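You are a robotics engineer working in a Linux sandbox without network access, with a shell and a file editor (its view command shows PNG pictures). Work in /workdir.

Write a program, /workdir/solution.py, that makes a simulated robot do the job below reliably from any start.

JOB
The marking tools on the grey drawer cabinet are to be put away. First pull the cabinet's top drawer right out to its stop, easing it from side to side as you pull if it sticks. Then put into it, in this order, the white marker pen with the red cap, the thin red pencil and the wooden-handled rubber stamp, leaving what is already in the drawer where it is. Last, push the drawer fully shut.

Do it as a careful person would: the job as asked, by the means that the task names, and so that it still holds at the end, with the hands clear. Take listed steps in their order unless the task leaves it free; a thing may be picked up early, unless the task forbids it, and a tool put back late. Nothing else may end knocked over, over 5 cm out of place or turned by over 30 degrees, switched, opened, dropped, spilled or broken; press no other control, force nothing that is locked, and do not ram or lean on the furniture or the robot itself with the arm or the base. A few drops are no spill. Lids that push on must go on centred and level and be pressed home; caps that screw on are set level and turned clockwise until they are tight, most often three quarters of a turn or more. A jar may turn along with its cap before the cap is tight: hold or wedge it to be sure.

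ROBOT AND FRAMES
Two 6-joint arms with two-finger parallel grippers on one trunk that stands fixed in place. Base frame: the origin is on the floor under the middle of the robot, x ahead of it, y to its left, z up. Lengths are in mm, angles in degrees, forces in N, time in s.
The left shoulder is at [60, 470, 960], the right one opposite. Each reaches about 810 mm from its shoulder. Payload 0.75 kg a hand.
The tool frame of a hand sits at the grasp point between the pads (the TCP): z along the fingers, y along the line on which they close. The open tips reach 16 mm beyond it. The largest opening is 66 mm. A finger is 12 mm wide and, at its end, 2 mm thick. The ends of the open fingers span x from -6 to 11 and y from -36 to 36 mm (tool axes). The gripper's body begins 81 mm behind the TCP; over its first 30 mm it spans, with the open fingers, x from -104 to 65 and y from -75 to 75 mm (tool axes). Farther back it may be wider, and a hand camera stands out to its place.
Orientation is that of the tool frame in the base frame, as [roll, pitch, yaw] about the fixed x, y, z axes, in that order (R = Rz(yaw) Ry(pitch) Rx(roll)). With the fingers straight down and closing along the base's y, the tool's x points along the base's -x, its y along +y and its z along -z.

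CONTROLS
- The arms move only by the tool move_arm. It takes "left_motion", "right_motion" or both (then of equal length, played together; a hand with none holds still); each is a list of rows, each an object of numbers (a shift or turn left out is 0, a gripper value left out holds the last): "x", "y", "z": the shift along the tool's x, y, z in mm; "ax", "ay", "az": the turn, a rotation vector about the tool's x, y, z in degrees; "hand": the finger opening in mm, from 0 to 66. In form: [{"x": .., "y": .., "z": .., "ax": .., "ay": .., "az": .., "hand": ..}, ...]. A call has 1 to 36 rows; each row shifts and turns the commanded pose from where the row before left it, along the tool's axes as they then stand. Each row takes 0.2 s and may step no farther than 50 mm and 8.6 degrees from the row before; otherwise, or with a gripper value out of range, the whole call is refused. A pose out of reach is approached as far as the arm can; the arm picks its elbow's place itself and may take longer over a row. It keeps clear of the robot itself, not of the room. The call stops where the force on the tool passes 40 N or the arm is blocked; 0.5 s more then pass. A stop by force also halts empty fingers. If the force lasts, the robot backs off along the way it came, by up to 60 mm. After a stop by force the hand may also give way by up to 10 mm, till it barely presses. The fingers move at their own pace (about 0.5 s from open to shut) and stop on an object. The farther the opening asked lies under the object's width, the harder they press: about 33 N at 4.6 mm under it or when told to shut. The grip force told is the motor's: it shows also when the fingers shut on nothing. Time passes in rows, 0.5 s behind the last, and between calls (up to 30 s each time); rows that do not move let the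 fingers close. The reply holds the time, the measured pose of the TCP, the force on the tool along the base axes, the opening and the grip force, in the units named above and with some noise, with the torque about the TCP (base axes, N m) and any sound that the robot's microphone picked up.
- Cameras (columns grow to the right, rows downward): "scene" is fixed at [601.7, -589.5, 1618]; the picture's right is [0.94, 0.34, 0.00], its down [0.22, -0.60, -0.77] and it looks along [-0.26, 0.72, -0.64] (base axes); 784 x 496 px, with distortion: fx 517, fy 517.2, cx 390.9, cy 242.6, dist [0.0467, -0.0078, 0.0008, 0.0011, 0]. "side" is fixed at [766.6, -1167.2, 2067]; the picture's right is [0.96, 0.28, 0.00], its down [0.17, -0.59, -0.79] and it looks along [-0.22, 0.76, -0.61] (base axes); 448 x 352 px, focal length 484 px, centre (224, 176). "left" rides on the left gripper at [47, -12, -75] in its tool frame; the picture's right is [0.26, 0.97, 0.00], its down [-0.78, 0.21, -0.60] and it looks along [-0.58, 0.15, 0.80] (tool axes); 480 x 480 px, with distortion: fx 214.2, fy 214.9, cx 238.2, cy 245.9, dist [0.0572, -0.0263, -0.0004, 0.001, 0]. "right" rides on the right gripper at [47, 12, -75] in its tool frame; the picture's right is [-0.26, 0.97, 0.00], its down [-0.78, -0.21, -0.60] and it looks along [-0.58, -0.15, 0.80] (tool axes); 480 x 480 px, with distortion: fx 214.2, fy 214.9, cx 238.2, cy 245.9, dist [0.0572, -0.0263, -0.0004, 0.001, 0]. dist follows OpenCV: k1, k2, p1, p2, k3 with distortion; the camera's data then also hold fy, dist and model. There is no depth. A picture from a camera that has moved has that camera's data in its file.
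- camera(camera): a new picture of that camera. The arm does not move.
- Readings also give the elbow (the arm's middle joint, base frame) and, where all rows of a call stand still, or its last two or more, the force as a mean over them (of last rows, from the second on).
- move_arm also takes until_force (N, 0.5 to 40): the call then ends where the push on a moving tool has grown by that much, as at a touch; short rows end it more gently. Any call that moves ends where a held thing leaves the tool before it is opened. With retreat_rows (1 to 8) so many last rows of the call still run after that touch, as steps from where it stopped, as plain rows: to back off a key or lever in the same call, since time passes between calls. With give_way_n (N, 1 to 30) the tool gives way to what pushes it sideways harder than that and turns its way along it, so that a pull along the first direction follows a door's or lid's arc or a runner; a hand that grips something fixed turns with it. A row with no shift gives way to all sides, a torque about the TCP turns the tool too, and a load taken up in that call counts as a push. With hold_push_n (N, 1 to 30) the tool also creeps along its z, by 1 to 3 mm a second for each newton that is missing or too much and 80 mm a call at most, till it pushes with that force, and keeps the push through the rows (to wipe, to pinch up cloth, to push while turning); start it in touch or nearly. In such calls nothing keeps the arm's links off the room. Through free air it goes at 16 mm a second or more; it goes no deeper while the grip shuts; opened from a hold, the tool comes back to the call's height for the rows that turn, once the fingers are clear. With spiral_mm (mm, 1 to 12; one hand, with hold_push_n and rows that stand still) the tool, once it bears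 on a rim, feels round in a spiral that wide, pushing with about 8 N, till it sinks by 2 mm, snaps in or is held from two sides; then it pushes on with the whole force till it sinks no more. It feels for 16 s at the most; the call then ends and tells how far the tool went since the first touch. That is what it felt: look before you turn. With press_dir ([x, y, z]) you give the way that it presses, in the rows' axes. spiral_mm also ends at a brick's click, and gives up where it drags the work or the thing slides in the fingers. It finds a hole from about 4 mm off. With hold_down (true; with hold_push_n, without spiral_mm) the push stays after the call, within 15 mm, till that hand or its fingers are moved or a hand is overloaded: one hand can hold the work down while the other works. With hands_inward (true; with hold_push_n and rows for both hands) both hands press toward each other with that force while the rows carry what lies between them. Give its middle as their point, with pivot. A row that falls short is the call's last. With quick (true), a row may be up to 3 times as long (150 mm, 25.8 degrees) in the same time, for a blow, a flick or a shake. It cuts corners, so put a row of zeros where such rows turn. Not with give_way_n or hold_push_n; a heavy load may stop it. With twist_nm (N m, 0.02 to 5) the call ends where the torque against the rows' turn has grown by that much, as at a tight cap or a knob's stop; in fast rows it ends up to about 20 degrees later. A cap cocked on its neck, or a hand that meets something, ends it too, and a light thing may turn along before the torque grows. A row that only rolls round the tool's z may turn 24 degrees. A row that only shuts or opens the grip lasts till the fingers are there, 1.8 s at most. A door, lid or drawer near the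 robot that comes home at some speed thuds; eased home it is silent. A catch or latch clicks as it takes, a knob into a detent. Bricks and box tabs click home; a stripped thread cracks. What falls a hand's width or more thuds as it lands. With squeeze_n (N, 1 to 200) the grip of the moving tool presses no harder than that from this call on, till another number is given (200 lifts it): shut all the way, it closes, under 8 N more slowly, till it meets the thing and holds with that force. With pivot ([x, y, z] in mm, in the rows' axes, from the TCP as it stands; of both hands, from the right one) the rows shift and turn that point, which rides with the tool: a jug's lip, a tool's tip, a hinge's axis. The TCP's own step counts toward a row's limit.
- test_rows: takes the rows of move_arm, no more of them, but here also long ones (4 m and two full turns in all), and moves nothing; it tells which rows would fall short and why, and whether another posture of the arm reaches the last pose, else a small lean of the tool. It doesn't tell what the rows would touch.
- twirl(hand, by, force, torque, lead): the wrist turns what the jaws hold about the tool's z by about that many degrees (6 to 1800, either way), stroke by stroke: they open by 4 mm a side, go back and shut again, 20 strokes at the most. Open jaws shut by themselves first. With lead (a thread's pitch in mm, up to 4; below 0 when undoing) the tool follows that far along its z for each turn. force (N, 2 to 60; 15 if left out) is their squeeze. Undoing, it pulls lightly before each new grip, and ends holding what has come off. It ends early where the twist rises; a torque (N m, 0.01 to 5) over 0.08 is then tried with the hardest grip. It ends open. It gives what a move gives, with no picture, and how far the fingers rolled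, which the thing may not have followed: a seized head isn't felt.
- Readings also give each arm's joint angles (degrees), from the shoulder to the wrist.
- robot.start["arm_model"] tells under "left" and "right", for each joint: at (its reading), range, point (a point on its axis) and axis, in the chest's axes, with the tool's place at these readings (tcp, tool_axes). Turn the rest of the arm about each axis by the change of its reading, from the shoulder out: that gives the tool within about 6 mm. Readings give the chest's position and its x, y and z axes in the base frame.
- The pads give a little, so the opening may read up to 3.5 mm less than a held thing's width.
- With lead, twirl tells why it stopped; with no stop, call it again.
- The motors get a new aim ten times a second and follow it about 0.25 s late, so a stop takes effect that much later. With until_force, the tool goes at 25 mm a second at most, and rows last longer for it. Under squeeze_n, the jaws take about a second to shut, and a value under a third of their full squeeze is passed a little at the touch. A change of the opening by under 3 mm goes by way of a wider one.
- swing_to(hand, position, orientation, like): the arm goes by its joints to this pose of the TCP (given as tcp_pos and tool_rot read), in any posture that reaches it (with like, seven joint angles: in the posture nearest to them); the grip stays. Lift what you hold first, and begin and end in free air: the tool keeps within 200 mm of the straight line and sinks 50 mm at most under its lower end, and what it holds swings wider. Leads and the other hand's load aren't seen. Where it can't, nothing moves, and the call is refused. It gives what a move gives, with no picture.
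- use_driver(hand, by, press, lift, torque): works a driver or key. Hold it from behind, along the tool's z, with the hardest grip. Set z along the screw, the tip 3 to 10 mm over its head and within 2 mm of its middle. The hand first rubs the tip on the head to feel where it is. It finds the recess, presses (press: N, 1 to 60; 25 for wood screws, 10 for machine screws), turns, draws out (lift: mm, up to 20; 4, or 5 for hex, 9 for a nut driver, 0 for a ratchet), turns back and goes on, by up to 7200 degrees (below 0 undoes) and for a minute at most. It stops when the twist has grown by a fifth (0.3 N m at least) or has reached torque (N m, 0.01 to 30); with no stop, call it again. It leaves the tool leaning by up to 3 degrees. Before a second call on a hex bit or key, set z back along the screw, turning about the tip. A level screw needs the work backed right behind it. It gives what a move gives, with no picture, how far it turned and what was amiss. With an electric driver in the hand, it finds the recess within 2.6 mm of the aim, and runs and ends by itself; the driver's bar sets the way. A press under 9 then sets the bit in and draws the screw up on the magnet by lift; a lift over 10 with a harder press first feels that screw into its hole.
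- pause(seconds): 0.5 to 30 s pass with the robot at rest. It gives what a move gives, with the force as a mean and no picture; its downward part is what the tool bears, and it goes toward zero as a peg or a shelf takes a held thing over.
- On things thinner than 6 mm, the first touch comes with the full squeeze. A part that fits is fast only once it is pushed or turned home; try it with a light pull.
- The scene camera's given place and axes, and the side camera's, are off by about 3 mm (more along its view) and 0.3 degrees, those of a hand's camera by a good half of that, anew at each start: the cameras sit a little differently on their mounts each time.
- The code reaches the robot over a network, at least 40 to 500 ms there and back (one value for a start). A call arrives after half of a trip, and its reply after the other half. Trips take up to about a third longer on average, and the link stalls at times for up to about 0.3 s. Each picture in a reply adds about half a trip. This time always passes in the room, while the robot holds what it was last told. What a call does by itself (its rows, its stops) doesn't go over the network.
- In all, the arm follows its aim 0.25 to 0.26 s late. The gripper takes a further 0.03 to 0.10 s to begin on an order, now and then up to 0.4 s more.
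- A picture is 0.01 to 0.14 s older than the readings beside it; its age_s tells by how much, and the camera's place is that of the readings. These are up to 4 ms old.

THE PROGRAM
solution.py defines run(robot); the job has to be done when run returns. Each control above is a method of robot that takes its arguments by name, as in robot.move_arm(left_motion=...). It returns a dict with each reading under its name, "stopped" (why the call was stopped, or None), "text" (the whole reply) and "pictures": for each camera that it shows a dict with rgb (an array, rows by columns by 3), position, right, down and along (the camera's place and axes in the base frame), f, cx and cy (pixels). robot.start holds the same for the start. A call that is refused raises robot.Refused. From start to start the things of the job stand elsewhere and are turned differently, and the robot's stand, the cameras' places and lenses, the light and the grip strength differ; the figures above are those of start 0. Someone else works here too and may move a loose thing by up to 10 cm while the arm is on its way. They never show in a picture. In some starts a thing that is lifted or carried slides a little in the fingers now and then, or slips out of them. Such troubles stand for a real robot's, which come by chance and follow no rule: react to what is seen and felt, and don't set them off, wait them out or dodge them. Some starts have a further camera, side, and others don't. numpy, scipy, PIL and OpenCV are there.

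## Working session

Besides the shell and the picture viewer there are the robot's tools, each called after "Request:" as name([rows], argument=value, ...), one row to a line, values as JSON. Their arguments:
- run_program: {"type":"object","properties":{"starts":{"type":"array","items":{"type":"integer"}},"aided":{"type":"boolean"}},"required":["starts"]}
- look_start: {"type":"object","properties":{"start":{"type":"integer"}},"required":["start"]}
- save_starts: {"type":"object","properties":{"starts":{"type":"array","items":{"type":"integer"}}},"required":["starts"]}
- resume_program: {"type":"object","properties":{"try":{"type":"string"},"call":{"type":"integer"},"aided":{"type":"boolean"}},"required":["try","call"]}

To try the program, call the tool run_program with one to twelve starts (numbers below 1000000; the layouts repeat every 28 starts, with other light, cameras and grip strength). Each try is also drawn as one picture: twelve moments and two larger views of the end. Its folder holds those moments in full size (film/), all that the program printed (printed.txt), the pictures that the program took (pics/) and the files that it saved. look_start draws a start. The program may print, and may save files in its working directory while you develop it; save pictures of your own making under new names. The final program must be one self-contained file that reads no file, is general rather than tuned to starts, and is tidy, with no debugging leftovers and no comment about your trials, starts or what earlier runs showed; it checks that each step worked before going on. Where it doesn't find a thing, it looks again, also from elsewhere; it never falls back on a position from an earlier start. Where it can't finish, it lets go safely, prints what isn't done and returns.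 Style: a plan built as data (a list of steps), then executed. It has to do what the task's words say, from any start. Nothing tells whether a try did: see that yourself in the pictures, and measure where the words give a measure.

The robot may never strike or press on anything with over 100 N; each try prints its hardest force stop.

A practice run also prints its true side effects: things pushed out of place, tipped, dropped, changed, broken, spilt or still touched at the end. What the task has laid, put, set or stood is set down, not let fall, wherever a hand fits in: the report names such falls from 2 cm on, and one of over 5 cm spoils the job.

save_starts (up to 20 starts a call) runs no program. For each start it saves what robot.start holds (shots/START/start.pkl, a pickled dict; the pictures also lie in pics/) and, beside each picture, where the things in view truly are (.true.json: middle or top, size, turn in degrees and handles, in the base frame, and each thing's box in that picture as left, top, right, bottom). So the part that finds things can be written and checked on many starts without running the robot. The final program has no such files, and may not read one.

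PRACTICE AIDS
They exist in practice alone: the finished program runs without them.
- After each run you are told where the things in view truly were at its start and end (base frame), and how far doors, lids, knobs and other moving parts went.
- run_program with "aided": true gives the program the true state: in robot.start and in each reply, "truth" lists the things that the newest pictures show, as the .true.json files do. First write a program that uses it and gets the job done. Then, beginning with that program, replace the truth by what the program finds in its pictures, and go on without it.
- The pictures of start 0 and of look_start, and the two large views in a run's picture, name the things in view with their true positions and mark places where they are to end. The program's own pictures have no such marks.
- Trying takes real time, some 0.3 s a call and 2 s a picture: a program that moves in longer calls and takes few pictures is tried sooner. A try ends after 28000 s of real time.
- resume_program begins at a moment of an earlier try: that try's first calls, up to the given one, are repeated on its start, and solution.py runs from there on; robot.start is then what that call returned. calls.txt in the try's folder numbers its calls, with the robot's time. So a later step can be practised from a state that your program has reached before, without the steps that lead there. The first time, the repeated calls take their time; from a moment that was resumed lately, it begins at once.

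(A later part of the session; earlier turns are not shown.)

```bash
cd /workdir; cat src/a_geom.py src/b_view.py
```

```text
"""Put the marker, the pencil and the stamp away in the top drawer of the grey cabinet.

The cabinet's edges are the common reference: the fixed cameras find the cabinet, and each hand
camera measures against those edges how far its hand truly is from the arm's readings.
Lengths are in mm, angles in degrees. Cabinet axes: x to the right along its front, y from its
front to its back, z up from the floor.
"""
import re
from contextlib import suppress
from dataclasses import dataclass, replace
from itertools import product

import cv2
import numpy as np
from scipy import ndimage, optimize
from scipy.sparse import csgraph
from scipy.spatial.transform import Rotation

# ---------------------------------------------------------------- the cabinet and the tools

HALF_WIDTH, DEPTH, TOP, PANEL = 210.0, 450.0, 950.0, 22.0
FRONT_TOP, DRAWER_PITCH, FRONT_THICK = 929.0, 113.1, 15.0
TRAVEL = 365.0
FLOOR, RIM, INSIDE_HALF, INSIDE_DEPTH = 828.0, 900.0, 170.0, 392.0
BOW_HEIGHT, BOW_HALF, BOW_OUT, BOW_RADIUS = 874.0, 56.0, 41.5, 4.5

UP = np.array([0.0, 0.0, 1.0])


class Trouble(Exception):
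    """A step could not be done."""


# ---------------------------------------------------------------- geometry

def unit(v):
    v = np.asarray(v, float)
    return v / np.linalg.norm(v, axis=-1, keepdims=True)


def dot(a, b):
    return (a * b).sum(-1)


def turn(vector):
    """Rotation matrices for rotation vectors."""
    return Rotation.from_rotvec(np.asarray(vector, float), degrees=True).as_matrix()


def turn_vector(R):
    return Rotation.from_matrix(R).as_rotvec(degrees=True)


def heading(angle):
    a = np.radians(angle)
    return np.stack([np.cos(a), np.sin(a), np.zeros_like(a)], -1)


def tool_axes(z, y):
    """Tool orientations with the fingers along z, closing as nearly as may be along y."""
    z = unit(z)
    y = unit(y - dot(y, z)[..., None] * z)
    return np.stack([np.cross(y, z), y, z], -1)


def inverse(R):
    return np.swapaxes(R, -1, -2)


@dataclass
class Pose:
    """One pose or a stack of them."""
    p: np.ndarray
    R: np.ndarray

    def __getitem__(self, index):
        return Pose(self.p[index], self.R[index])

    def __matmul__(self, other):
        return Pose(self.p + (self.R @ other.p[..., None])[..., 0], self.R @ other.R)

    def inverse(self):
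        return Pose(-(inverse(self.R) @ self.p[..., None])[..., 0], inverse(self.R))

    def place(self, points):
        return self.p[..., None, :] + np.asarray(points, float) @ inverse(self.R)

    def local(self, points):
        return (points - self.p) @ self.R

    def shifted(self, by):
        return Pose(self.p + by, self.R)

    def backed(self, by):
        return Pose(self.p - by * self.R[..., 2], self.R)


BASE = Pose(np.zeros(3), np.eye(3))


class Box:
    def __init__(self, low, high, frame=BASE):
        low, high = np.array(low, float), np.array(high, float)
        self.frame = frame.shifted(frame.R @ (low + high) / 2)
        self.half = np.abs(high - low) / 2

    def distance(self, points):
        d = np.abs(self.frame.local(points)) - self.half
        x, y, z = np.moveaxis(d, -1, 0)
        outside = np.maximum(d, 0)
        return np.sqrt(dot(outside, outside)) + np.minimum(np.maximum(np.maximum(x, y), z), 0)

    def hides(self, eye, points):
        eye = self.frame.local(eye)
        ray = self.frame.local(points) - eye
        ray = np.where(np.abs(ray) < 1e-6, 1e-6, ray)
        a, b = (1 - self.half - eye) / ray, (self.half - 1 - eye) / ray
        enter, leave = np.minimum(a, b).max(-1), np.maximum(a, b).min(-1)
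        return (enter < leave) & (enter < 1) & (leave > 0)


def clearance(points, boxes, enough=80.0):
    """Least distance, up to `enough`, from each set of points (last but one axis) to the boxes."""
    sets = points.reshape(-1, *points.shape[-2:])
    middle = sets.mean(1)
    radius = np.linalg.norm(sets - middle[:, None], axis=-1).max(1, initial=0)
    least = np.full(len(sets), enough)
    for box in boxes:
        near = box.distance(middle) - radius < least
        least[near] = np.minimum(least[near], box.distance(sets[near]).min(-1, initial=enough))
    return least.reshape(points.shape[:-2])


def options(*choices):
    """Every combination of the choices, as one array for each."""
    return np.array(list(product(*choices)), float).T


def pinch(places, along, tilt, lean, flip):
    """Tool poses that close across a level line: from above, tilted about the line and leant along it."""
    tilt, lean = np.radians(tilt)[:, None], np.radians(lean)[:, None]
    z = (np.cross(UP, along) * np.sin(tilt) - UP * np.cos(tilt)) * np.cos(lean) + along * np.sin(lean)
    return Pose(places, tool_axes(z, np.cross(z, along) * flip[:, None]))


def box_frame(low, high, step=14):
    """Points along the twelve edges of a box."""
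    ticks = [np.linspace(a, b, int(np.ceil((b - a) / step)) + 1) for a, b in zip(low, high)]
    grid = np.stack(np.meshgrid(*ticks), -1).reshape(-1, 3)
    return grid[((grid == low) | (grid == high)).sum(1) >= 2]


def bow_point(x):
    """Centre line of the top drawer's handle with the drawer shut."""
    x = np.asarray(x, float)
    y = -BOW_OUT * (1 - np.minimum(np.abs(x) / BOW_HALF, 1) ** 3.2) ** (1 / 2.2)
    return np.stack([x, y, np.full_like(x, BOW_HEIGHT)], -1)


# ---------------------------------------------------------------- the arm and its gripper

JOINT_LOW = np.array([-160.0, 0, 25, -165, 14, -165])
JOINT_HIGH = np.array([160.0, 150, 150, 165, 121, 165])
JOINT_LEVER = np.array([8.0, 8, 6, 2, 3, 1.5])      # mm that the hand sweeps per degree, roughly
TIP, WIDE_OPEN = 16.0, 66.0
LINK_RADIUS = 38.0
GRIPPER_BODY = np.vstack([
    box_frame((-20, -75, -104), (25, 75, -76)),
    box_frame((30, -24, -90), (63, 24, -63)),
    box_frame((-106, -28, -138), (-30, 28, -88), 20),
    box_frame((-30, -32, -225), (30, 32, -104), 25)])


def finger_points(opening):
    """Points on both fingers in tool axes; the first half is one finger."""
    points = []
    for side, back in product((-1, 1), (0, 7, 14, 22, 30, 39, 48, 58, 68, 78, 88)):
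        half = 6 + back * 0.33 if back < 75 else 21
        for x, y in product((-half, 0, half), (back * 0.07, min(2 + back * 0.43, 26))):
            points.append((x, side * (opening / 2 + y), TIP - back))
    return np.array(points)


class Linkage:
    """Closed-form kinematics of an arm with its elbow up.

    Its angles: waist, rise of the upper arm, bend of the elbow, roll of the forearm,
    pitch of the wrist and spin of the tool.
    """

    def __init__(self, model, chest):
        shoulder, elbow, wrist = (np.array(model["point"][i], float) for i in (1, 3, 5))
        self.shoulder = chest + shoulder
        self.upper = np.linalg.norm(elbow - shoulder)
        self.fore = np.linalg.norm(wrist - elbow)
        self.hand = np.linalg.norm(np.array(model["tcp"]) - wrist)

    @staticmethod
    def link_axes(waist, rise):
        along = np.stack([np.cos(waist) * np.cos(rise), np.sin(waist) * np.cos(rise), np.sin(rise)], -1)
        across = np.stack([-np.sin(waist), np.cos(waist), np.zeros_like(waist)], -1)
        return along, across, np.cross(across, along)

    def angles(self, pose):
        y, z = pose.R[..., 1], pose.R[..., 2]
        d = pose.p - self.hand * z - self.shoulder
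        span = np.linalg.norm(d, axis=-1)
        waist = np.arctan2(d[..., 1], d[..., 0])
        a, b = self.upper, self.fore
        rise = np.arcsin(d[..., 2] / span) + np.arccos(np.clip((a * a + span ** 2 - b * b) / (2 * a * span), -1, 1))
        bend = np.arccos(np.clip((span ** 2 - a * a - b * b) / (2 * a * b), -1, 1))
        along, across, under = self.link_axes(waist, rise - bend)
        pitch = np.arccos(np.clip(dot(z, along), -1, 1))
        roll = np.arctan2(-dot(z, across), dot(z, under))
        hinge = across * np.cos(roll)[..., None] + under * np.sin(roll)[..., None]
        spin = np.arctan2(dot(np.cross(hinge, y), z), dot(hinge, y))
        return np.degrees(np.stack([waist, rise, bend, roll, pitch, spin], -1))

    def forward(self, angles):
        """The tool's pose, and points along the middle of the links."""
        q = np.moveaxis(np.radians(angles), -1, 0)
        cos, sin = np.cos(q)[..., None], np.sin(q)[..., None]
        elbow = self.shoulder + self.upper * self.link_axes(q[0], q[1])[0]
        along, across, under = self.link_axes(q[0], q[1] - q[2])
        wrist = elbow + self.fore * along
        hinge = across * cos[3] + under * sin[3]
        z = along * cos[4] + np.cross(hinge, along) * sin[4]
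        y = hinge * cos[5] + np.cross(z, hinge) * sin[5]
        t = np.linspace(0, 1, 9)[:, None]
        links = np.concatenate([self.shoulder + (elbow - self.shoulder)[..., None, :] * t[3:],
                                elbow[..., None, :] + (wrist - elbow)[..., None, :] * t], -2)
        return Pose(wrist + self.hand * z, np.stack([np.cross(y, z), y, z], -1)), links

    def slack(self, pose):
        """Degrees left to the nearest joint limit; below zero, the pose is out of reach."""
        q = self.angles(pose)
        return np.minimum(q - JOINT_LOW, JOINT_HIGH - q).min(-1)

    def clearance(self, angles, points, boxes):
        """Least distance from the links and from these points of the tool to the boxes."""
        tool, links = self.forward(angles)
        return np.minimum(clearance(tool.place(points), boxes), clearance(links, boxes) - LINK_RADIUS)

    def boxes(self, pose):
        """The room that the arm takes up."""
        links = self.forward(self.angles(pose))[1]
        boxes = [Box((-106, -75, -225), (65, 75, -70), pose), Box((-25, -50, -70), (25, 50, TIP), pose)]
        for start, end in ((self.shoulder, links[5]), (links[5], links[-1])):
            frame = Pose(start, tool_axes(end - start, np.cross(UP, links[-1] - self.shoulder)))
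            boxes.append(Box((-30, -30, -30), (30, 30, np.linalg.norm(end - start) + 30), frame))
        return boxes

    def route(self, start, goal, points, boxes, margin):
        """Joint angles, closely spaced, along the shortest way found that keeps the margin."""
        steps = list(product((0, 35, 80, 150), (0, 50)))
        nodes = np.array([self.angles(end.shifted(UP * up).backed(back)) for up, back in steps for end in (start, goal)])
        rng = np.random.default_rng(0)
        scattered = nodes[0] + rng.random((260, 1)) * (nodes[1] - nodes[0])
        scattered += rng.normal(size=(260, 6)) * rng.random((260, 1)) * [30, 30, 30, 45, 40, 45]
        nodes = np.vstack([nodes, np.clip(scattered, JOINT_LOW, JOINT_HIGH)])
        room = self.clearance(nodes, points, boxes)
        ends, shortfall = nodes[:2], margin + 2 - room[:2]

        def needed(angles):
            away = np.linalg.norm((angles[:, None] - ends) * JOINT_LEVER, axis=-1)
            return margin - np.maximum(shortfall - 0.1 * away, 0).max(1)

        within = ((nodes >= np.minimum(JOINT_LOW, ends.min(0))) & (nodes <= np.maximum(JOINT_HIGH, ends.max(0)))).all(1)
        nodes = nodes[within & (room > needed(nodes))]
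        lengths = np.linalg.norm((nodes[:, None] - nodes) * JOINT_LEVER, axis=-1) + 20
        legs = {}
        for _ in range(600):
            before = csgraph.dijkstra(lengths, indices=1, return_predecessors=True)[1]
            way = [0]
            while way[-1] > 1 or len(way) == 1:
                way.append(before[way[-1]])
            if way[-1] < 0:
                break
            for a, b in zip(way, way[1:]):
                if (a, b) not in legs:
                    leg = np.linspace(nodes[a], nodes[b], int(lengths[a, b] / 12) + 2)
                    if (self.clearance(leg, points, boxes) < needed(leg)).any():
                        lengths[a, b] = lengths[b, a] = np.inf
                        break
                    legs[a, b] = leg
            else:
                return np.vstack([legs[pair] for pair in zip(way, way[1:])])
        raise Trouble("no free way for the arm")


# ---------------------------------------------------------------- pictures

class View:
    """A picture with its camera; `seen` marks the pixels that the robot itself doesn't cover."""

    def __init__(self, picture):
        self.rgb = np.asarray(picture["rgb"])
        u, _, vt = np.linalg.svd(np.column_stack([picture["right"], picture["down"], picture["along"]]))
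        self.pose = Pose(np.array(picture["position"], float), u @ vt)
        self.lens = np.array([[picture["f"], 0, picture["cx"]],
                              [0, picture.get("fy", picture["f"]), picture["cy"]], [0, 0, 1.0]])
        self.dist = np.array(picture.get("dist", np.zeros(5)), float)
        self.grey = np.log(self.rgb.astype(np.float32).mean(2) + 12)
        self.seen = np.ones(self.grey.shape, np.uint8)
        self.pivot = None       # the grasp point, if a hand carries the camera

    def project(self, points):
        c = self.pose.local(np.asarray(points, float))
        depth = np.maximum(c[..., 2], 1e-3)
        x, y = c[..., 0] / depth, c[..., 1] / depth
        k1, k2, p1, p2, k3 = self.dist
        r2 = np.minimum(x * x + y * y, 2.6)
        gain = 1 + r2 * (k1 + r2 * (k2 + r2 * k3))
        xc, yc = np.clip(x, -2, 2), np.clip(y, -2, 2)
        u = x * gain + 2 * p1 * xc * yc + p2 * (r2 + 2 * xc * xc)
        v = y * gain + 2 * p2 * xc * yc + p1 * (r2 + 2 * yc * yc)
        return np.stack([u, v], -1) * np.diag(self.lens)[:2] + self.lens[:2, 2]

    def on_level(self, pixels, height):
        """Where the rays through these pixels meet a level plane (NaN where they don't)."""
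        flat = cv2.undistortPoints(np.asarray(pixels, float).reshape(-1, 1, 2), self.lens, self.dist)[:, 0]
        rays = np.column_stack([flat, np.ones(len(flat))]) @ self.pose.R.T
        reach = (height - self.pose.p[2]) / rays[:, 2]
        return self.pose.p + rays * np.where(reach > 0, reach, np.nan)[:, None]

    @staticmethod
    def sample(image, pixels):
        return ndimage.map_coordinates(image, [pixels[..., 1], pixels[..., 0]], order=1)

    def warp(self, image, points):
        """The image as it falls on a two-dimensional grid of points."""
        pixels = np.clip(self.project(points), -1e4, 1e4).astype(np.float32)
        return cv2.remap(image, pixels[..., 0], pixels[..., 1], cv2.INTER_LINEAR)

    def cover(self, points, rim=3):
        hull = cv2.convexHull(np.clip(self.project(points), -3000, 3000).astype(np.int32))
        cv2.fillConvexPoly(self.seen, hull, 0)
        cv2.polylines(self.seen, [hull], True, 0, 2 * rim + 1)


def nudged(pose, change, pivot):
    """The pose shifted by change[:3] and turned by change[3:] about the pivot."""
    R = turn(change[3:])
    return Pose(pivot + R @ (pose.p - pivot) + change[:3], R @ pose.R)


# ---------------------------------------------------------------- matching the cabinet's edges

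STEP, SEAM, CREASE = range(3)


@dataclass
class Edge:
    start: tuple
    end: tuple
    kind: int
    face: tuple = None
    slides: bool = False


def cabinet_edges(out):
    """The edges that show with the top drawer pulled out by `out`, in cabinet axes."""
    w, inner, front, top = HALF_WIDTH, HALF_WIDTH - PANEL, (0, -1, 0), (0, 0, 1)
    edges = [Edge((-w, DEPTH, TOP), (w, DEPTH, TOP), STEP), Edge((-w, 0, TOP), (w, 0, TOP), CREASE)]
    is_shut = out < 3
    for s in (-1, 1):
        seam_top = TOP if is_shut else FRONT_TOP - DRAWER_PITCH
        edges += [Edge((s * w, 0, TOP), (s * w, DEPTH, TOP), CREASE),
                  Edge((s * inner, 0, TOP), (s * inner, DEPTH, TOP), SEAM, top),
                  Edge((s * w, 0, TOP), (s * w, 0, 30), CREASE),
                  Edge((s * (inner - 0.8), 0, seam_top), (s * (inner - 0.8), 0, 30), SEAM, front)]
    for k in range(0 if is_shut else 2, 5):
        z = FRONT_TOP - k * DRAWER_PITCH
        edges.append(Edge((-inner, 0, z), (inner, 0, z), SEAM, front))
    if is_shut:
        return edges
    x, high, low = inner - 2, FRONT_TOP - 2, FRONT_TOP - DRAWER_PITCH + 1
    w, near, far = INSIDE_HALF, FRONT_THICK - out, FRONT_THICK + INSIDE_DEPTH - out
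    edges += [Edge((-inner, 0, TOP - PANEL), (inner, 0, TOP - PANEL), STEP, front),
              Edge((-x, near, high), (x, near, high), CREASE, top, True),
              Edge((-x, -out, high), (x, -out, high), CREASE, None, True),
              Edge((-x, -out, low), (x, -out, low), STEP, front, True),
              Edge((-w, near, RIM), (w, near, RIM), STEP, (0, 1, 0), True),
              Edge((-w, far, FLOOR), (w, far, FLOOR), CREASE, top, True)]
    for s in (-1, 1):
        edges += [Edge((s * x, -out, high), (s * x, -out, low), CREASE, front, True),
                  Edge((s * (w + 1), near, RIM), (s * (w + 1), far, RIM), CREASE, top, True),
                  Edge((s * w, near, FLOOR), (s * w, far, FLOOR), CREASE, top, True)]
    return edges


def cabinet_solids(cabinet, out):
    """The cabinet's top and body, and the front, floor and sides of its top drawer."""
    drawer, x = cabinet.shifted(-out * cabinet.R[:, 1]), HALF_WIDTH - PANEL - 2
    low, far = FRONT_TOP - DRAWER_PITCH + 1, FRONT_THICK + INSIDE_DEPTH
    boxes = [Box((-HALF_WIDTH, 0, TOP - PANEL), (HALF_WIDTH, DEPTH, TOP), cabinet),
             Box((-HALF_WIDTH, 0, 0), (HALF_WIDTH, DEPTH, FLOOR), cabinet),
             Box((-x, 0, low), (x, FRONT_THICK, FRONT_TOP - 2), drawer),
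             Box((-x, 0, low), (x, far, FLOOR), drawer),
             Box((-x, far, low), (x, far + 30, TOP), drawer)]
    for s in (-1, 1):
        boxes += [Box((s * (x + 2), 0, 0), (s * HALF_WIDTH, DEPTH, TOP), cabinet),
                  Box((s * INSIDE_HALF, 0, low), (s * (INSIDE_HALF + 4), far, RIM), drawer)]
    return boxes


def edge_samples(view, cabinet, out, gap):
    """Visible points on the edges, about `gap` pixels apart: place, direction, kind, slides."""
    solids = cabinet_solids(cabinet, out)
    rows = [np.zeros((0, 8))]
    for edge in cabinet_edges(out):
        start, end = cabinet.place([edge.start, edge.end])
        length = np.linalg.norm(end - start)
        along = (end - start) / length
        points = start + np.outer(np.arange(5, length - 4, 1.5), along)
        pixels = view.project(points)
        visible = view.sample(view.seen, pixels) > 0
        for solid in solids:
            visible &= ~solid.hides(view.pose.p, points)
        if edge.face is not None:
            visible &= unit(view.pose.p - points) @ (cabinet.R @ edge.face) > 0.17
        if visible.sum() < 2:
            continue
        steps = np.minimum(np.linalg.norm(np.diff(pixels[visible], axis=0), axis=1), gap)
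        points = points[visible][np.unique(np.r_[0, np.cumsum(steps)] // gap, return_index=True)[1]]
        rows.append(np.column_stack([points, np.tile([*along, edge.kind, edge.slides], (len(points), 1))]))
    rows = np.vstack(rows)
    return rows[:, :3], rows[:, 3:6], rows[:, 6].astype(int), rows[:, 7]


def edge_strength(view, points, along, kinds, reach):
    """For each edge point: its normal in the picture, and the edge's strength over the grain
    at every half pixel up to `reach` pixels to either side."""
    pixels = view.project(points)
    tangent = unit(view.project(points + along * 0.5) - pixels + 1e-9)
    normal = tangent[:, ::-1] * [1, -1]
    across = np.arange(-reach - 6, reach + 6.1, 0.5)
    at = (pixels[:, None, None] + across[:, None, None] * normal[:, None, None]
          + np.linspace(-4, 4, 7)[:, None] * tangent[:, None, None])
    profile = ndimage.gaussian_filter1d(view.sample(view.grey, at).mean(2), 1.0, axis=1)
    valid = ndimage.minimum_filter1d(view.sample(view.seen, at[:, :, 3]), 17, axis=1) > 0
    side = {k: np.roll(profile, -k, 1) for k in (-8, -5, -2, 2, 5, 8)}
    near, far = side[2] - side[-2], side[5] + side[8] - side[-5] - side[-8]
    step = np.where(near * far > 0, np.minimum(np.abs(near), 0.6 * np.abs(far)), 0)
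    seam = 1.5 * np.maximum(np.minimum(side[5], side[-5]) - profile, 0)
    ridge = 1.5 * np.maximum(profile - np.maximum(side[5], side[-5]), 0)
    strength = np.choose(kinds[:, None], [step, seam, np.maximum(step, ridge)]) * valid
    grain = max(np.median(np.abs(near)[valid]) if valid.any() else 1.0, 0.004)
    return normal, (strength / grain)[:, 12:-12]


def edge_motion(view, points, normal, pivot, slide):
    """Pixels that each edge point moves across its edge per unit of the camera's shift and turn
    and of the drawer's slide."""
    moves = [-e + 0 * points for e in np.eye(3)]
    moves += [-np.cross(np.radians(e), points - pivot) for e in np.eye(3)] + [slide]
    pixels = view.project(points)
    return np.column_stack([dot(view.project(points + 0.05 * m) - pixels, normal) / 0.05 for m in moves])


def search_alignment(strength, motion, now, prior, spread, rng):
    """Random search, from coarse to fine, for the change that lays most edges on strong ones."""
    reach = (strength.shape[1] - 1) / 4
    merit = strength ** 2 / (strength ** 2 + 25)
    merit -= 0.5 * merit.mean(1, keepdims=True)
    tries = now + rng.normal(size=(6000, len(now))) * prior * spread
    tries[0] = now
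    doubt = np.linalg.norm(motion * prior * spread, axis=1).mean()
    for blur in (b for b in (6, 4, 2.8, 2, 1.4, 1, 0.7) if b <= max(doubt / 2.5, 1)):
        soft = ndimage.gaussian_filter1d(ndimage.maximum_filter1d(merit, int(blur * 2) | 1, axis=1), blur * 1.5, axis=1)
        soft[:, [0, -1]] = 0
        scatter = np.linalg.inv(4 * motion.T @ motion / len(motion) / blur ** 2 + np.diag(12 / (prior * spread) ** 2))
        for _ in range(2):
            bins = np.clip(np.rint(((tries - now) @ motion.T + reach) * 2).astype(int), 0, soft.shape[1] - 1)
            score = soft[np.arange(len(soft)), bins].sum(1) - ((tries / prior) ** 2).sum(1)
            best = tries[np.argsort(-score)[:60]]
            noise = rng.normal(size=(1800, len(now))) @ np.linalg.cholesky(scatter).T
            tries = np.vstack([best, np.repeat(best, 30, 0) + noise])
    return best[0]


def nearest_peaks(strength, window):
    """Offset in pixels and height of the strength's peak next to each edge point."""
    offsets = np.arange(strength.shape[1]) / 2 - (strength.shape[1] - 1) / 4
    rows, last = np.arange(len(strength)), len(offsets) - 2
    k = np.argmax(strength * np.exp(-(offsets / window) ** 2 / 2), 1).clip(1, last)
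    k = (k - 1 + np.argmax([strength[rows, k + i] for i in (-1, 0, 1)], 0)).clip(1, last)
    a, b, c = (strength[rows, k + i] for i in (-1, 0, 1))
    return offsets[k] + 0.5 * np.clip(0.5 * (a - c) / np.minimum(a - 2 * b + c, -1e-6), -1, 1), b


@dataclass
class Fit:
    change: np.ndarray      # shift and turn of the camera about the pivot, slide of the drawer
    doubt: np.ndarray       # their covariance
    matched: int
    share: float
    drawer_share: float

    @property
    def is_good(self):
        return self.matched >= 25 and self.share > 0.3


def align(view, cabinet, out, pivot, prior):
    """Move the view's camera (and the drawer) till the cabinet's edges lie on the picture's."""
    prior, origin, change = np.array(prior, float), view.pose, np.zeros(7)
    rng = np.random.default_rng(0)
    for spread, window in ((1, 0), (0.25, 0), (0, 3), (0, 2.5), (0, 2), (0, 2)):
        view.pose = nudged(origin, change[:6], pivot)
        slid = out + change[6] if out > 10 else out
        points, along, kinds, slides = edge_samples(view, cabinet, slid, 9 if spread else 6)
        if len(points) < 12:
            view.pose = origin
            return Fit(np.zeros(7), np.diag(prior ** 2), 0, 0.0, 0.0)
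        normal, strength = edge_strength(view, points, along, kinds, int(8 + 36 * spread) if spread else 4)
        motion = edge_motion(view, points, normal, pivot, -np.outer(slides, cabinet.R[:, 1]))
        if spread:
            change = search_alignment(strength, motion, change, prior, spread, rng)
            continue
        offset, peak = nearest_peaks(strength, window)
        trust, step = peak ** 2 / (peak ** 2 + 25) * (peak > 2.5), np.zeros(7)
        for _ in range(4):
            weight = trust / (1 + ((offset - motion @ step) / (0.35 * window)) ** 2) ** 2 / 1.5 ** 2
            information = (motion.T * weight) @ motion + np.diag(prior ** -2)
            step = np.linalg.solve(information, motion.T @ (weight * offset) - change / prior ** 2)
        change = change + step
    view.pose = nudged(origin, change[:6], pivot)
    matched = (trust > 0.3) & (np.abs(offset - motion @ step) < 1.2)
    view.debug = (view.project(points), matched)  #DEV
    return Fit(change, np.linalg.inv(information), int(matched.sum()), matched.mean(),
               (matched * slides).sum() / max(slides.sum(), 10))


def cabinet_guesses(view, shoulders, count=4):
    """Likely poses of the cabinet, from straight lines that form its top and its drawer gaps."""
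    contrast = np.clip((view.grey - np.log(20)) * 130, 0, 255).astype(np.uint8)
    lines = cv2.createLineSegmentDetector(quant=1.2).detect(contrast)[0]
    if lines is None:
        return []
    lines = lines.reshape(-1, 2, 2)
    long = np.linalg.norm(lines[:, 0] - lines[:, 1], axis=1) > 10
    lines = lines[long & (view.sample(view.seen, lines.mean(1)) > 0)]
    skew, thickness = (0.06, 2) if view.pivot is None else (0.13, 5)
    levels = [TOP] + [FRONT_TOP - k * DRAWER_PITCH for k in range(4)]
    ends = [np.nan_to_num(view.on_level(lines, z), nan=1e5).reshape(-1, 2, 3) for z in levels]
    cell, size = 6.0, 500
    wide, deep = round(HALF_WIDTH / cell), round(DEPTH / cell)
    x, y = np.meshgrid(*[(np.arange(size) - size // 2) * cell] * 2)
    guesses = []
    for yaw in np.arange(0, 360, 2.5):
        R = turn(UP * yaw)

        def run(level, axis, length):
            local = ends[level] @ R
            d = np.abs(local[:, 1] - local[:, 0])
            aligned = (d[:, 1 - axis] < skew * d[:, axis] + 2) & (np.abs(local).max((1, 2)) < 3000)
            drawn = np.zeros((size, size), np.uint8)
            cells = np.rint(local[aligned, :, :2] / cell + size // 2).astype(np.int32)
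            cv2.polylines(drawn, list(cells), False, 1, thickness)
            return cv2.blur(drawn.astype(np.float32), (length, 1) if axis == 0 else (1, length))

        across, sides = run(0, 0, 2 * wide), np.roll(run(0, 1, deep), -deep // 2, 0)
        score = across + np.roll(across, -deep, 0) + np.roll(sides, wide, 1) + np.roll(sides, -wide, 1)
        score += 0.4 * sum(run(level, 0, 2 * wide - 8) for level in range(1, 5)) * (y > view.pose.p @ R[:, 1])
        local = shoulders @ R
        score *= (y + DEPTH > local[:, 1].max() + 80) & (np.min([np.hypot(x - s[0], y - s[1]) for s in local], 0) < 900)
        best = np.unravel_index(np.argmax(score), score.shape)
        guesses.append((score[best], Pose(R @ [x[best], y[best], 0], R)))
    chosen = []
    for _, pose in sorted(guesses, key=lambda guess: -guess[0]):
        if all(np.linalg.norm(pose.p - other.p) > 40 for other in chosen):
            chosen.append(pose)
    return chosen[:count]


def fit_cabinet(view, guess):
    """The upright cabinet near the guess that suits the view best, and how well it does."""
    origin = view.pose
    if view.pivot is None:
        fit = align(view, guess, 0, guess.place([(0, DEPTH / 2, TOP)])[0], (14, 14, 3, 0.3, 0.3, 2.2, 1))
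    else:
        fit = align(view, guess, 0, view.pivot, (14, 14, 5, 2.5, 2.5, 3.5, 1))
    moved, view.pose = origin @ view.pose.inverse() @ guess, origin
    middle = moved.place([(0, DEPTH / 2, TOP)])[0]
    R = turn(UP * np.degrees(np.arctan2(moved.R[1, 0], moved.R[0, 0])))
    return Pose((middle - R[:, 1] * DEPTH / 2) * [1, 1, 0], R), fit


def locate_cabinet(views, shoulders):
    """The pose of the cabinet that all views agree on best, and the evidence for it."""
    best = (None, 0.0)
    for source in views:
        for guess in cabinet_guesses(source, shoulders):
            guess, fit = fit_cabinet(source, guess)
            if fit.share < 0.35 or (best[0] is not None and np.linalg.norm(guess.p - best[0].p) < 8):
                continue
            fits = [fit_cabinet(view, guess) for view in views]
            merits = np.array([fit.matched * fit.share ** 2 for _, fit in fits])
            steady = merits * [1 if view.pivot is None else 0.15 for view in views]
            if merits.sum() > best[1]:
                best = (fits[np.argmax(steady)][0], merits.sum())
    return best
```

```bash
cd /workdir; cat src/c_things.py src/d_hand.py
```

```text
# ---------------------------------------------------------------- finding the tools

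RED, WHITE, WOOD, WOOD_OR_LABEL = range(4)
COLOUR_WEIGHT = (1.0, 0.5, 1.0, 0.6)


def rod(start, end, radius):
    """A cylinder along x."""
    ring = radius * heading(np.arange(0, 360, 22.5))[:, [2, 0, 1]]
    return np.vstack([ring + [start, 0, 0], ring + [end, 0, 0]])


def ball(x, radius):
    return np.vstack([rod(x - radius * np.sin(a), x + radius * np.sin(a), radius * np.cos(a))
                      for a in np.radians([0, 22, 44, 66, 88])])


def block(low, high):
    return np.array(list(product(*zip(low, high))), float)


@dataclass(eq=False)
class Shape:
    """A tool at rest. Its origin is where it is gripped; one that lies has its length along x."""
    parts: list             # convex parts as (points, colour); the first is the one to look for
    low: tuple              # corners of its bounding box
    high: tuple
    width: float            # between the fingers
    opening: float          # of the fingers on their way to it
    shifts: tuple = (0,)    # how far from the origin it may be gripped
    upright: bool = False

    @property
    def height(self):
        return -self.low[2]

    def box(self, pose, margin=0):
        return Box(np.subtract(self.low, margin), np.add(self.high, margin), pose)

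    def outline(self):
        return box_frame(self.low, self.high, 12)


def stamp(R, showing):
    """The stamp's knob and neck, the wooden face of its block that shows, and the block with its label."""
    parts = [(ball(0, 14.6), WOOD), (rod(-38, -13, 7.5), WOOD), (showing, WOOD),
             (block((-59, -30, -15), (-40, 30, 15)), WOOD_OR_LABEL)]
    return [(points @ R.T, colour) for points, colour in parts]


SHAPES = {
    "marker": [Shape([(rod(20, 67, 9), RED), (rod(-59, 18, 8.5), WHITE), (rod(-67, -60, 8), RED)],
                     (-68, -9, -9), (68, 9, 9), 17.5, 38, (0, -14, 14, -28, 28, -42, 42))],
    "pencil": [Shape([(rod(-69, 69, 3.8), RED)],
                     (-90, -4, -4), (90, 4, 4), 7.5, 28, (0, -15, 15, -30, 30, -45, 45, -58, 58))],
    "stamp": [Shape(stamp(turn([0, 0, 90]) @ turn([0, -90, 0]), block((-42, -29, -14), (-40, 29, 14))),
                    (-30, -15, -62), (30, 15, 15), 29, 60, upright=True),
              Shape(stamp(np.eye(3), block((-43, -29, -14), (-40, 29, 14))), (-62, -30, -15), (15, 30, 15), 29, 52)],
}


@dataclass
class Sighting:
    shape: Shape
    pose: Pose
    quality: float          # how well the seen part matches, 1 at best
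    seen: float             # share of it that is in view

    @property
    def merit(self):
        return (self.quality + 0.08 * self.shape.upright) * np.sqrt(self.seen)

    def box(self, margin=0):
        return self.shape.box(self.pose, margin)


def colour_features(rgb):
    """Red over green, green over blue, and brightness, all as logarithms."""
    log = np.log(cv2.GaussianBlur(rgb.astype(np.float32), (0, 0), 0.6) + 8)
    return np.dstack([log[..., 0] - log[..., 1], log[..., 1] - log[..., 2], log.mean(2)])


def colour_evidence(view, grey):
    """Each colour from -1 to 1 and 0 where unseen, given how plain grey shows."""
    a, b, light = np.moveaxis(colour_features(view.rgb) - grey, 2, 0)
    red = (a - 0.8 * np.maximum(b, 0) - 0.27) / 0.12
    white = np.minimum((light - 0.25) / 0.1, (0.2 - np.hypot(a, b)) / 0.06)
    wood = np.minimum.reduce([(b - 0.19) / 0.08, (a - 0.4 * b) / 0.04, -red, (light + 1.2) / 0.2])
    return (np.tanh([red, white, wood, np.maximum(np.maximum(wood, red), 0)]) * view.seen).astype(np.float32)


def silhouettes(view, shape, pose):
    return [cv2.convexHull(np.clip(view.project(pose.place(points)), -700, 1400).astype(np.float32))[:, 0]
            for points, _ in shape.parts]


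def overlap(view, evidence, shape, pose):
    """Evidence summed over the tool's silhouette, the area of it that is seen, and its whole area."""
    hulls = silhouettes(view, shape, pose)
    corners = np.vstack(hulls)
    low = np.floor(corners.min(0) - 2).astype(int)
    size = np.ceil(corners.max(0) + 3).astype(int) - low
    fine = 3 if size.max() < 150 else 1
    window = (low + (size - 1) / 2).tolist()
    inside = cv2.getRectSubPix(np.pad(view.seen, 1), size.tolist(), [c + 1 for c in window])
    total = seen = area = 0.0
    for colour in {colour for _, colour in shape.parts}:
        mask = np.zeros(size[::-1] * fine, np.uint8)
        for hull, (_, own) in zip(hulls, shape.parts):
            if own == colour:
                cv2.fillConvexPoly(mask, np.rint(((hull - low + 0.5) * fine - 0.5) * 16).astype(np.int32),
                                   255, cv2.LINE_AA, 4)
        mask = cv2.resize(mask, size.tolist(), interpolation=cv2.INTER_AREA) * (COLOUR_WEIGHT[colour] / 255)
        total += (mask * inside * cv2.getRectSubPix(evidence[colour], size.tolist(), window)).sum()
        seen += (mask * inside).sum()
        area += mask.sum()
    return total, seen, max(area, 1.0)


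def spill(view, evidence, shape, pose):
    """How much of the tool's colour lies in a band round its silhouette, from 0 to 1."""
    outside = np.ones_like(view.seen)
    for hull in silhouettes(view, shape, pose):
        cv2.fillConvexPoly(outside, np.rint(hull).astype(np.int32), 0)
    pixel = np.linalg.norm(pose.p - view.pose.p) / view.lens[0, 0]
    away = cv2.distanceTransform(outside, cv2.DIST_L2, 3)
    band = (away > 1.5 + 1.5 / pixel) & (away < 3 + 4 / pixel) & (view.seen > 0)
    return np.maximum(evidence[shape.parts[0][1]][band], 0).sum() / max(band.sum(), 1)


def fit_shape(view, evidence, shape, first):
    """The best sighting of the tool on the same level near this pose."""
    steps = np.array([4, 3, 14] if shape.upright else [4, 1.5, 2])
    area = overlap(view, evidence, shape, first)[2]

    def move(x):
        x, y, yaw = x * steps
        return Pose(first.p + first.R @ [x, y, 0], turn(UP * yaw) @ first.R)

    def loss(x):
        return -overlap(view, evidence, shape, move(x))[0] / area + 2e-4 * x @ x

    search = dict(initial_simplex=np.vstack([np.zeros(3), np.eye(3)]), xatol=0.04, fatol=1e-3, maxfev=200)
    pose = move(optimize.minimize(loss, np.zeros(3), method="Nelder-Mead", options=search).x)
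    total, seen, area = overlap(view, evidence, shape, pose)
    return Sighting(shape, pose, total / max(seen, 1.0) - 1.5 * spill(view, evidence, shape, pose), seen / area)


def probes(shape):
    """A few points inside the tool, with their colours and weights."""
    rows = []
    for points, colour in shape.parts:
        middle = points.mean(0)
        axis = np.argmax(np.ptp(points, axis=0))
        length = np.ptp(points[:, axis])
        for t in np.linspace(-0.42, 0.42, int(length // 12) + 2):
            rows.append([*(middle + np.eye(3)[axis] * t * length), colour, COLOUR_WEIGHT[colour]])
    rows = np.array(rows)
    return rows[:, :3], rows[:, 3].astype(int), rows[:, 4]


def find_shape(view, evidence, shape, surface):
    """The best sightings of a tool that rests on the surface in this way."""
    points, colours, weights = probes(shape)
    anchor, colour = shape.parts[0][0].mean(0), shape.parts[0][1]
    pixels = np.argwhere(evidence[colour] > 0.3)[:, ::-1]
    if len(pixels) < 8:
        return []
    places = view.on_level(pixels, surface.level + shape.height + anchor[2])
    places = places[~np.isnan(places[:, 0])]
    places = places[surface.holds(places, 60)]
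    places = places[np.unique(np.rint(places / 3), axis=0, return_index=True)[1]]
    if len(places) < 3:
        return []
    places = places[::len(places) // 700 + 1]
    R = turn(np.outer(np.arange(0, 360, 3.0), UP))
    tries = Pose(places[:, None] - R @ anchor, np.broadcast_to(R, (len(places), *R.shape)))
    score = np.zeros(tries.p.shape[:2])
    soft = [cv2.GaussianBlur(e, (0, 0), 0.8) for e in evidence]
    for point, own, weight in zip(points, colours, weights):
        score += weight * view.sample(soft[own], view.project(tries.p + R @ point))
    score[~surface.holds(tries.p, 8)] = -np.inf
    found = []
    for _ in range(2):
        best = np.unravel_index(np.argmax(score), score.shape)
        if score[best] < 0.15 * weights.sum():
            break
        first = tries[best]
        score[(np.linalg.norm(tries.p - first.p, axis=-1) < 15) & (R[:, :, 0] @ first.R[:, 0] > 0.8)] = -np.inf
        found.append(fit_shape(view, evidence, shape, first))
    return found


class Surface:
    """The cabinet's top or the drawer's floor: where it has shown bare, and where other things lie on it."""
    CELL = 2.0

    def __init__(self, cabinet, low, high, level, border, tall, shading):
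        self.frame, self.level = cabinet.shifted(UP * level), level
        self.tall, self.shading = tall, shading     # height allowed for clutter; edge strength allowed for shadows
        self.low, self.high, self.corner = np.array(low), np.array(high), np.add(low, border)
        x, y = np.meshgrid(*[np.arange(a, b, self.CELL) for a, b in zip(self.corner, self.high - border)])
        self.cells = self.frame.place(np.dstack([x, y, 0 * x + 1]))
        self.clutter = np.zeros(x.shape)        # above zero: taken; below: bare; zero: not seen yet
        self.boxes = [Box((*low, 0), (*high, tall), self.frame)]

    def holds(self, points, margin=0):
        flat = self.frame.local(points)[..., :2]
        return ((flat > self.low - margin) & (flat < self.high + margin)).all(-1)

    def visible(self, view, solids):
        mask = view.warp(view.seen, self.cells) > 0
        for solid in solids:
            mask &= ~solid.hides(view.pose.p, self.cells)
        return cv2.erode(mask.astype(np.uint8), np.ones((7, 7), np.uint8)) > 0

    def grey(self, view, visible):
        return np.median(view.warp(colour_features(view.rgb), self.cells)[visible], axis=0)

    def update(self, view, visible, tools):
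        """Mark as taken what shows edges or colour and isn't one of the tools."""
        hidden = np.zeros_like(view.seen)
        for tool in tools:
            cv2.fillConvexPoly(hidden, cv2.convexHull(np.vstack(silhouettes(view, tool.shape, tool.pose))).astype(np.int32), 1)
        explained = cv2.dilate(view.warp(hidden, self.cells), np.ones((13, 13), np.uint8)) > 0
        self.clutter[explained & visible] = np.minimum(self.clutter, -0.01)[explained & visible]
        visible = visible & ~explained
        if visible.sum() < 500:
            return
        weight = visible.astype(np.float32)

        def blur(image, sigma):
            return cv2.GaussianBlur(image * weight, (0, 0), sigma) / (cv2.GaussianBlur(weight, (0, 0), sigma) + 1e-4)

        a, b, light = np.moveaxis(view.warp(colour_features(view.rgb), self.cells) - self.grey(view, visible), 2, 0)
        edges = np.sqrt(blur((blur(light, 0.9) - blur(light, 2.2)) ** 2, 1.5))
        rough = edges > self.shading + 2.4 * np.percentile(edges[visible], 25)
        rough |= np.hypot(blur(a, 1.5), blur(b, 1.5)) > 0.12
        self.clutter[visible] = (0.6 * self.clutter + np.where(self.patches(rough & visible), 1.2, -1))[visible]

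    def patches(self, mask):
        """The mask without its specks and slivers, and with its gaps and holes filled."""
        mask = ndimage.binary_opening(mask, np.ones((4, 4)))
        labels = ndimage.label(mask)[0]
        mask = mask & (np.bincount(labels.ravel())[labels] * self.CELL ** 2 > 300)
        return ndimage.binary_fill_holes(mask | ndimage.binary_closing(mask, np.ones((11, 11))))

    @property
    def unseen(self):
        return (self.clutter == 0).mean()

    def box_clutter(self):
        taken, self.boxes = self.patches(self.clutter > 0), []
        for first in range(0, len(taken), 16):
            for rows, columns in ndimage.find_objects(ndimage.label(taken[first:first + 16])[0]):
                low = self.corner + self.CELL * np.array([columns.start, first + rows.start])
                high = self.corner + self.CELL * np.array([columns.stop, first + rows.stop])
                self.boxes.append(Box((*low, 0), (*high, self.tall), self.frame))

    def spare(self, points, tools):
        """How far each point lies, seen from above, from the tools and from all that hasn't shown bare."""
        def cell(places):
            return (self.frame.local(places)[..., :2] - self.corner) / self.CELL + 1

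        bare = np.pad((self.clutter != 0) & ~self.patches(self.clutter > 0), 1).astype(np.uint8)
        for tool in tools:
            if tool.pose.p[2] < self.level + 80:
                outline = tool.pose.place(block(np.subtract(tool.shape.low, 6), np.add(tool.shape.high, 6)))
                cv2.fillConvexPoly(bare, cv2.convexHull(np.rint(cell(outline)).astype(np.int32)), 0)
        return View.sample(cv2.distanceTransform(bare, cv2.DIST_L2, 5) * self.CELL, cell(points))

# ---------------------------------------------------------------- a hand

STICTION = np.array([0.22, 1.0, 0.55, 0.22, 0.3, 0.25])     # degrees by which a joint trails its aim


class Hand:
    """One arm. It takes and tells true poses: its readings with the error its camera last measured."""

    def __init__(self, robot, side):
        self.robot, self.side, self.readings = robot, side, robot.start
        self.arm = Linkage(robot.start["arm_model"][side], np.array(robot.start["chest position"], float))
        self.aim, self.aim_is_sure = self.read, False
        self.sag, self.lean = np.zeros(6), np.zeros(6)      # of each joint's aim; which way friction acts
        self.error, self.measured_at = np.zeros(6), None
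        self.opening = WIDE_OPEN
        self.load = np.zeros((0, 3))        # outline of what it carries, in tool axes
        self.lens = View(robot.start["pictures"].get(side) or self.picture())
        self.lens.pose = self.read.inverse() @ self.lens.pose
        self.rest = Pose(self.arm.shoulder + [230, 0, 200], tool_axes(-UP, np.array([0.0, 1, 0])))

    def reading(self, name):
        return np.array(self.readings[f"{self.side}_{name}"], float)

    @property
    def read(self):
        return Pose(self.reading("tcp_pos"), Rotation.from_euler("xyz", self.reading("tool_rot"), True).as_matrix())

    @property
    def angles(self):
        return self.arm.angles(self.read)

    @property
    def pose(self):
        return nudged(self.read, self.error, self.read.p)

    @property
    def width(self):
        return float(self.reading("gripper_width"))

    def outline(self):
        return np.vstack([GRIPPER_BODY, finger_points(max(self.opening, self.width)), self.load])

    def effort(self, angles, start=None):
        """Roughly how far the hand sweeps on its way to these joint angles."""
        return np.linalg.norm((angles - (self.angles if start is None else start)) * JOINT_LEVER, axis=-1)

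    def play(self, path, **options):
        """Lead the aim through these poses. False if the robot stopped on the way."""
        for first in range(0, len(path), 36):
            rows, aims = [], [self.aim, *path[first:first + 36]]
            for before, after in zip(aims, aims[1:]):
                step = before.inverse() @ after
                values = [*step.p, *turn_vector(step.R), self.opening]
                rows.append(dict(zip(("x", "y", "z", "ax", "ay", "az", "hand"), map(float, values))))
            self.readings = self.robot.move_arm(**{f"{self.side}_motion": rows}, **options)
            self.aim, text = aims[-1], self.readings["text"]
            note_move(self, len(rows), options)  #DEV
            if "on the row's line" in text:
                last = aims[min(int(re.search(r"stopped in row (\d+)", text)[1]), len(rows)) - 1:][:2]
                along = unit(last[1].p - last[0].p + 1e-9)
                self.aim = last[1].shifted(along * (along @ (self.read.p - last[1].p)))
            elif self.readings["stopped"] or "out of reach" in text:
                self.aim = self.read
            else:
                continue
            self.aim_is_sure = False
            self.lean = np.clip((self.arm.angles(self.aim) - self.angles - self.sag) / STICTION, -1, 1)
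            return False
        return True

    def confirm_aim(self):
        """Rows count from the commanded pose, which no reading tells: in free air, command it outright."""
        if not self.aim_is_sure:
            with suppress(self.robot.Refused):
                self.readings = self.robot.swing_to(
                    hand=self.side, position=self.aim.p.tolist(), like=self.reading("joint angles").tolist(),
                    orientation=Rotation.from_matrix(self.aim.R).as_euler("xyz", True).tolist())
                self.aim_is_sure = True
                note_move(self, 0, {})  #DEV

    @property
    def at_ease(self):
        """The aim under which the hand presses on nothing where it is."""
        return self.arm.forward(self.angles + self.sag)[0]

    def follow(self, angles, pace, touching=False, **options):
        """Take the joints through these angles, aiming ahead of them by what friction holds back."""
        aims = [self.arm.angles(self.aim)]
        for before, after in zip(angles, angles[1:]):
            self.lean = np.clip(self.lean + (after - before) / 0.06, -1, 1)
            aims.append(after + self.sag + self.lean * STICTION)
        aims = np.array(aims)
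        poses = self.arm.forward(aims)[0]
        turns = np.linalg.norm(turn_vector(inverse(poses.R[:-1]) @ poses.R[1:]), axis=1)
        steps = np.linalg.norm(np.diff(poses.p, axis=0), axis=1)
        rows = np.cumsum(np.r_[0, np.maximum(steps / np.r_[max(pace, 10), np.full(len(steps) - 1, pace)], turns / 6.5) + 1e-6])
        ticks = np.linspace(0, rows[-1], int(rows[-1]) + 2)[1:]
        poses = self.arm.forward(np.column_stack([np.interp(ticks, rows, q) for q in aims.T]))[0]
        free = self.play([poses[k] for k in range(len(ticks))], **options)
        if free and not touching:
            self.sag = np.clip(self.sag + 0.7 * (angles[-1] - self.angles), -3.5, 3.5)
        return free

    def line(self, target, pace=20, **options):
        """Go straight from where the hand is to the target, by so many mm a row."""
        start, goal = self.read, nudged(target, -self.error, target.p)
        t = np.linspace(0, 1, int(np.linalg.norm(goal.p - start.p) / 2) + 6)[:, None]
        path = Pose(start.p + t * (goal.p - start.p), turn(t * turn_vector(goal.R @ start.R.T)) @ start.R)
        angles = np.unwrap(self.arm.angles(path), period=360, axis=0)
        angles[:, 2] = np.maximum(angles[:, 2], 9)
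        free = self.follow(angles, pace, **options)
        note("   miss", target.p - self.pose.p, "sag", self.sag)  #DEV
        return free

    def settle(self, target, tolerance=2.5):
        for _ in range(3):
            if np.linalg.norm(target.p - self.pose.p) < tolerance or not self.line(target):
                break
        if np.linalg.norm(target.p - self.pose.p) > tolerance + 5:
            raise Trouble(f"the {self.side} hand can't get to its place")

    def travel(self, target, solids, pace=36, margin=22):
        """Go round the solids to the target. False if the robot stopped on the way."""
        self.confirm_aim()
        goal = nudged(target, -self.error, target.p)
        return self.follow(self.arm.route(self.read, goal, self.outline(), solids, margin), pace)

    def touch_down(self, target):
        """Lower the hand to the target and on, in small steps, till it bears on something."""
        if not self.line(target.shifted(UP * 5), 6, touching=True):
            raise Trouble(f"the {self.side} hand was stopped on its way down")
        for _ in range(9):
            height = self.read.p[2]
            if not self.play([self.aim.shifted(-UP * 2), self.aim.shifted(-UP * 4)]) or height - self.read.p[2] < 1.7:
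                note("   touch", self.pose.p - target.p)  #DEV
                return
        raise Trouble(f"the {self.side} hand felt nothing under it")

    def set_opening(self, opening, **options):
        self.opening = opening
        self.play([self.aim] * 2, **options)

    def picture(self):
        return self.robot.camera(camera=self.side)["pictures"][self.side]

    def view(self, picture=None):
        """A picture from the hand's camera, posed as the readings have it."""
        view = View(picture or self.picture())
        tool = view.pose @ self.lens.pose.inverse()
        view.pivot = tool.p
        for points in (*np.split(finger_points(self.width), 2), self.load):
            if len(points):
                view.cover(tool.place(points), 5)
        view.seen[-20:] = 0
        return view

    def look(self, cabinet, out, out_doubt=1.0):
        """A view lined up with the cabinet. The hand learns its error from it."""
        view = self.view()
        moved = 1e3 if self.measured_at is None else self.effort(self.measured_at)
        fresh = min(moved / 700, 1)
        expected = self.error * (1 - fresh ** 2)
        view.pose = start = nudged(view.pose, expected, view.pivot)
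        prior = (0.3 + 0.7 * fresh) * np.array([7, 7, 6, 2.8, 2.8, 2.8])
        fit = align(view, cabinet, out, view.pivot + expected[:3], (*prior, out_doubt))
        note_look(self, view, fit, prior)  #DEV
        if not fit.is_good:
            view.pose, self.error = start, expected
            return view, None
        self.error = np.r_[expected[:3] + fit.change[:3], turn_vector(turn(fit.change[3:6]) @ turn(expected[3:]))]
        self.measured_at = self.angles
        return view, fit
```

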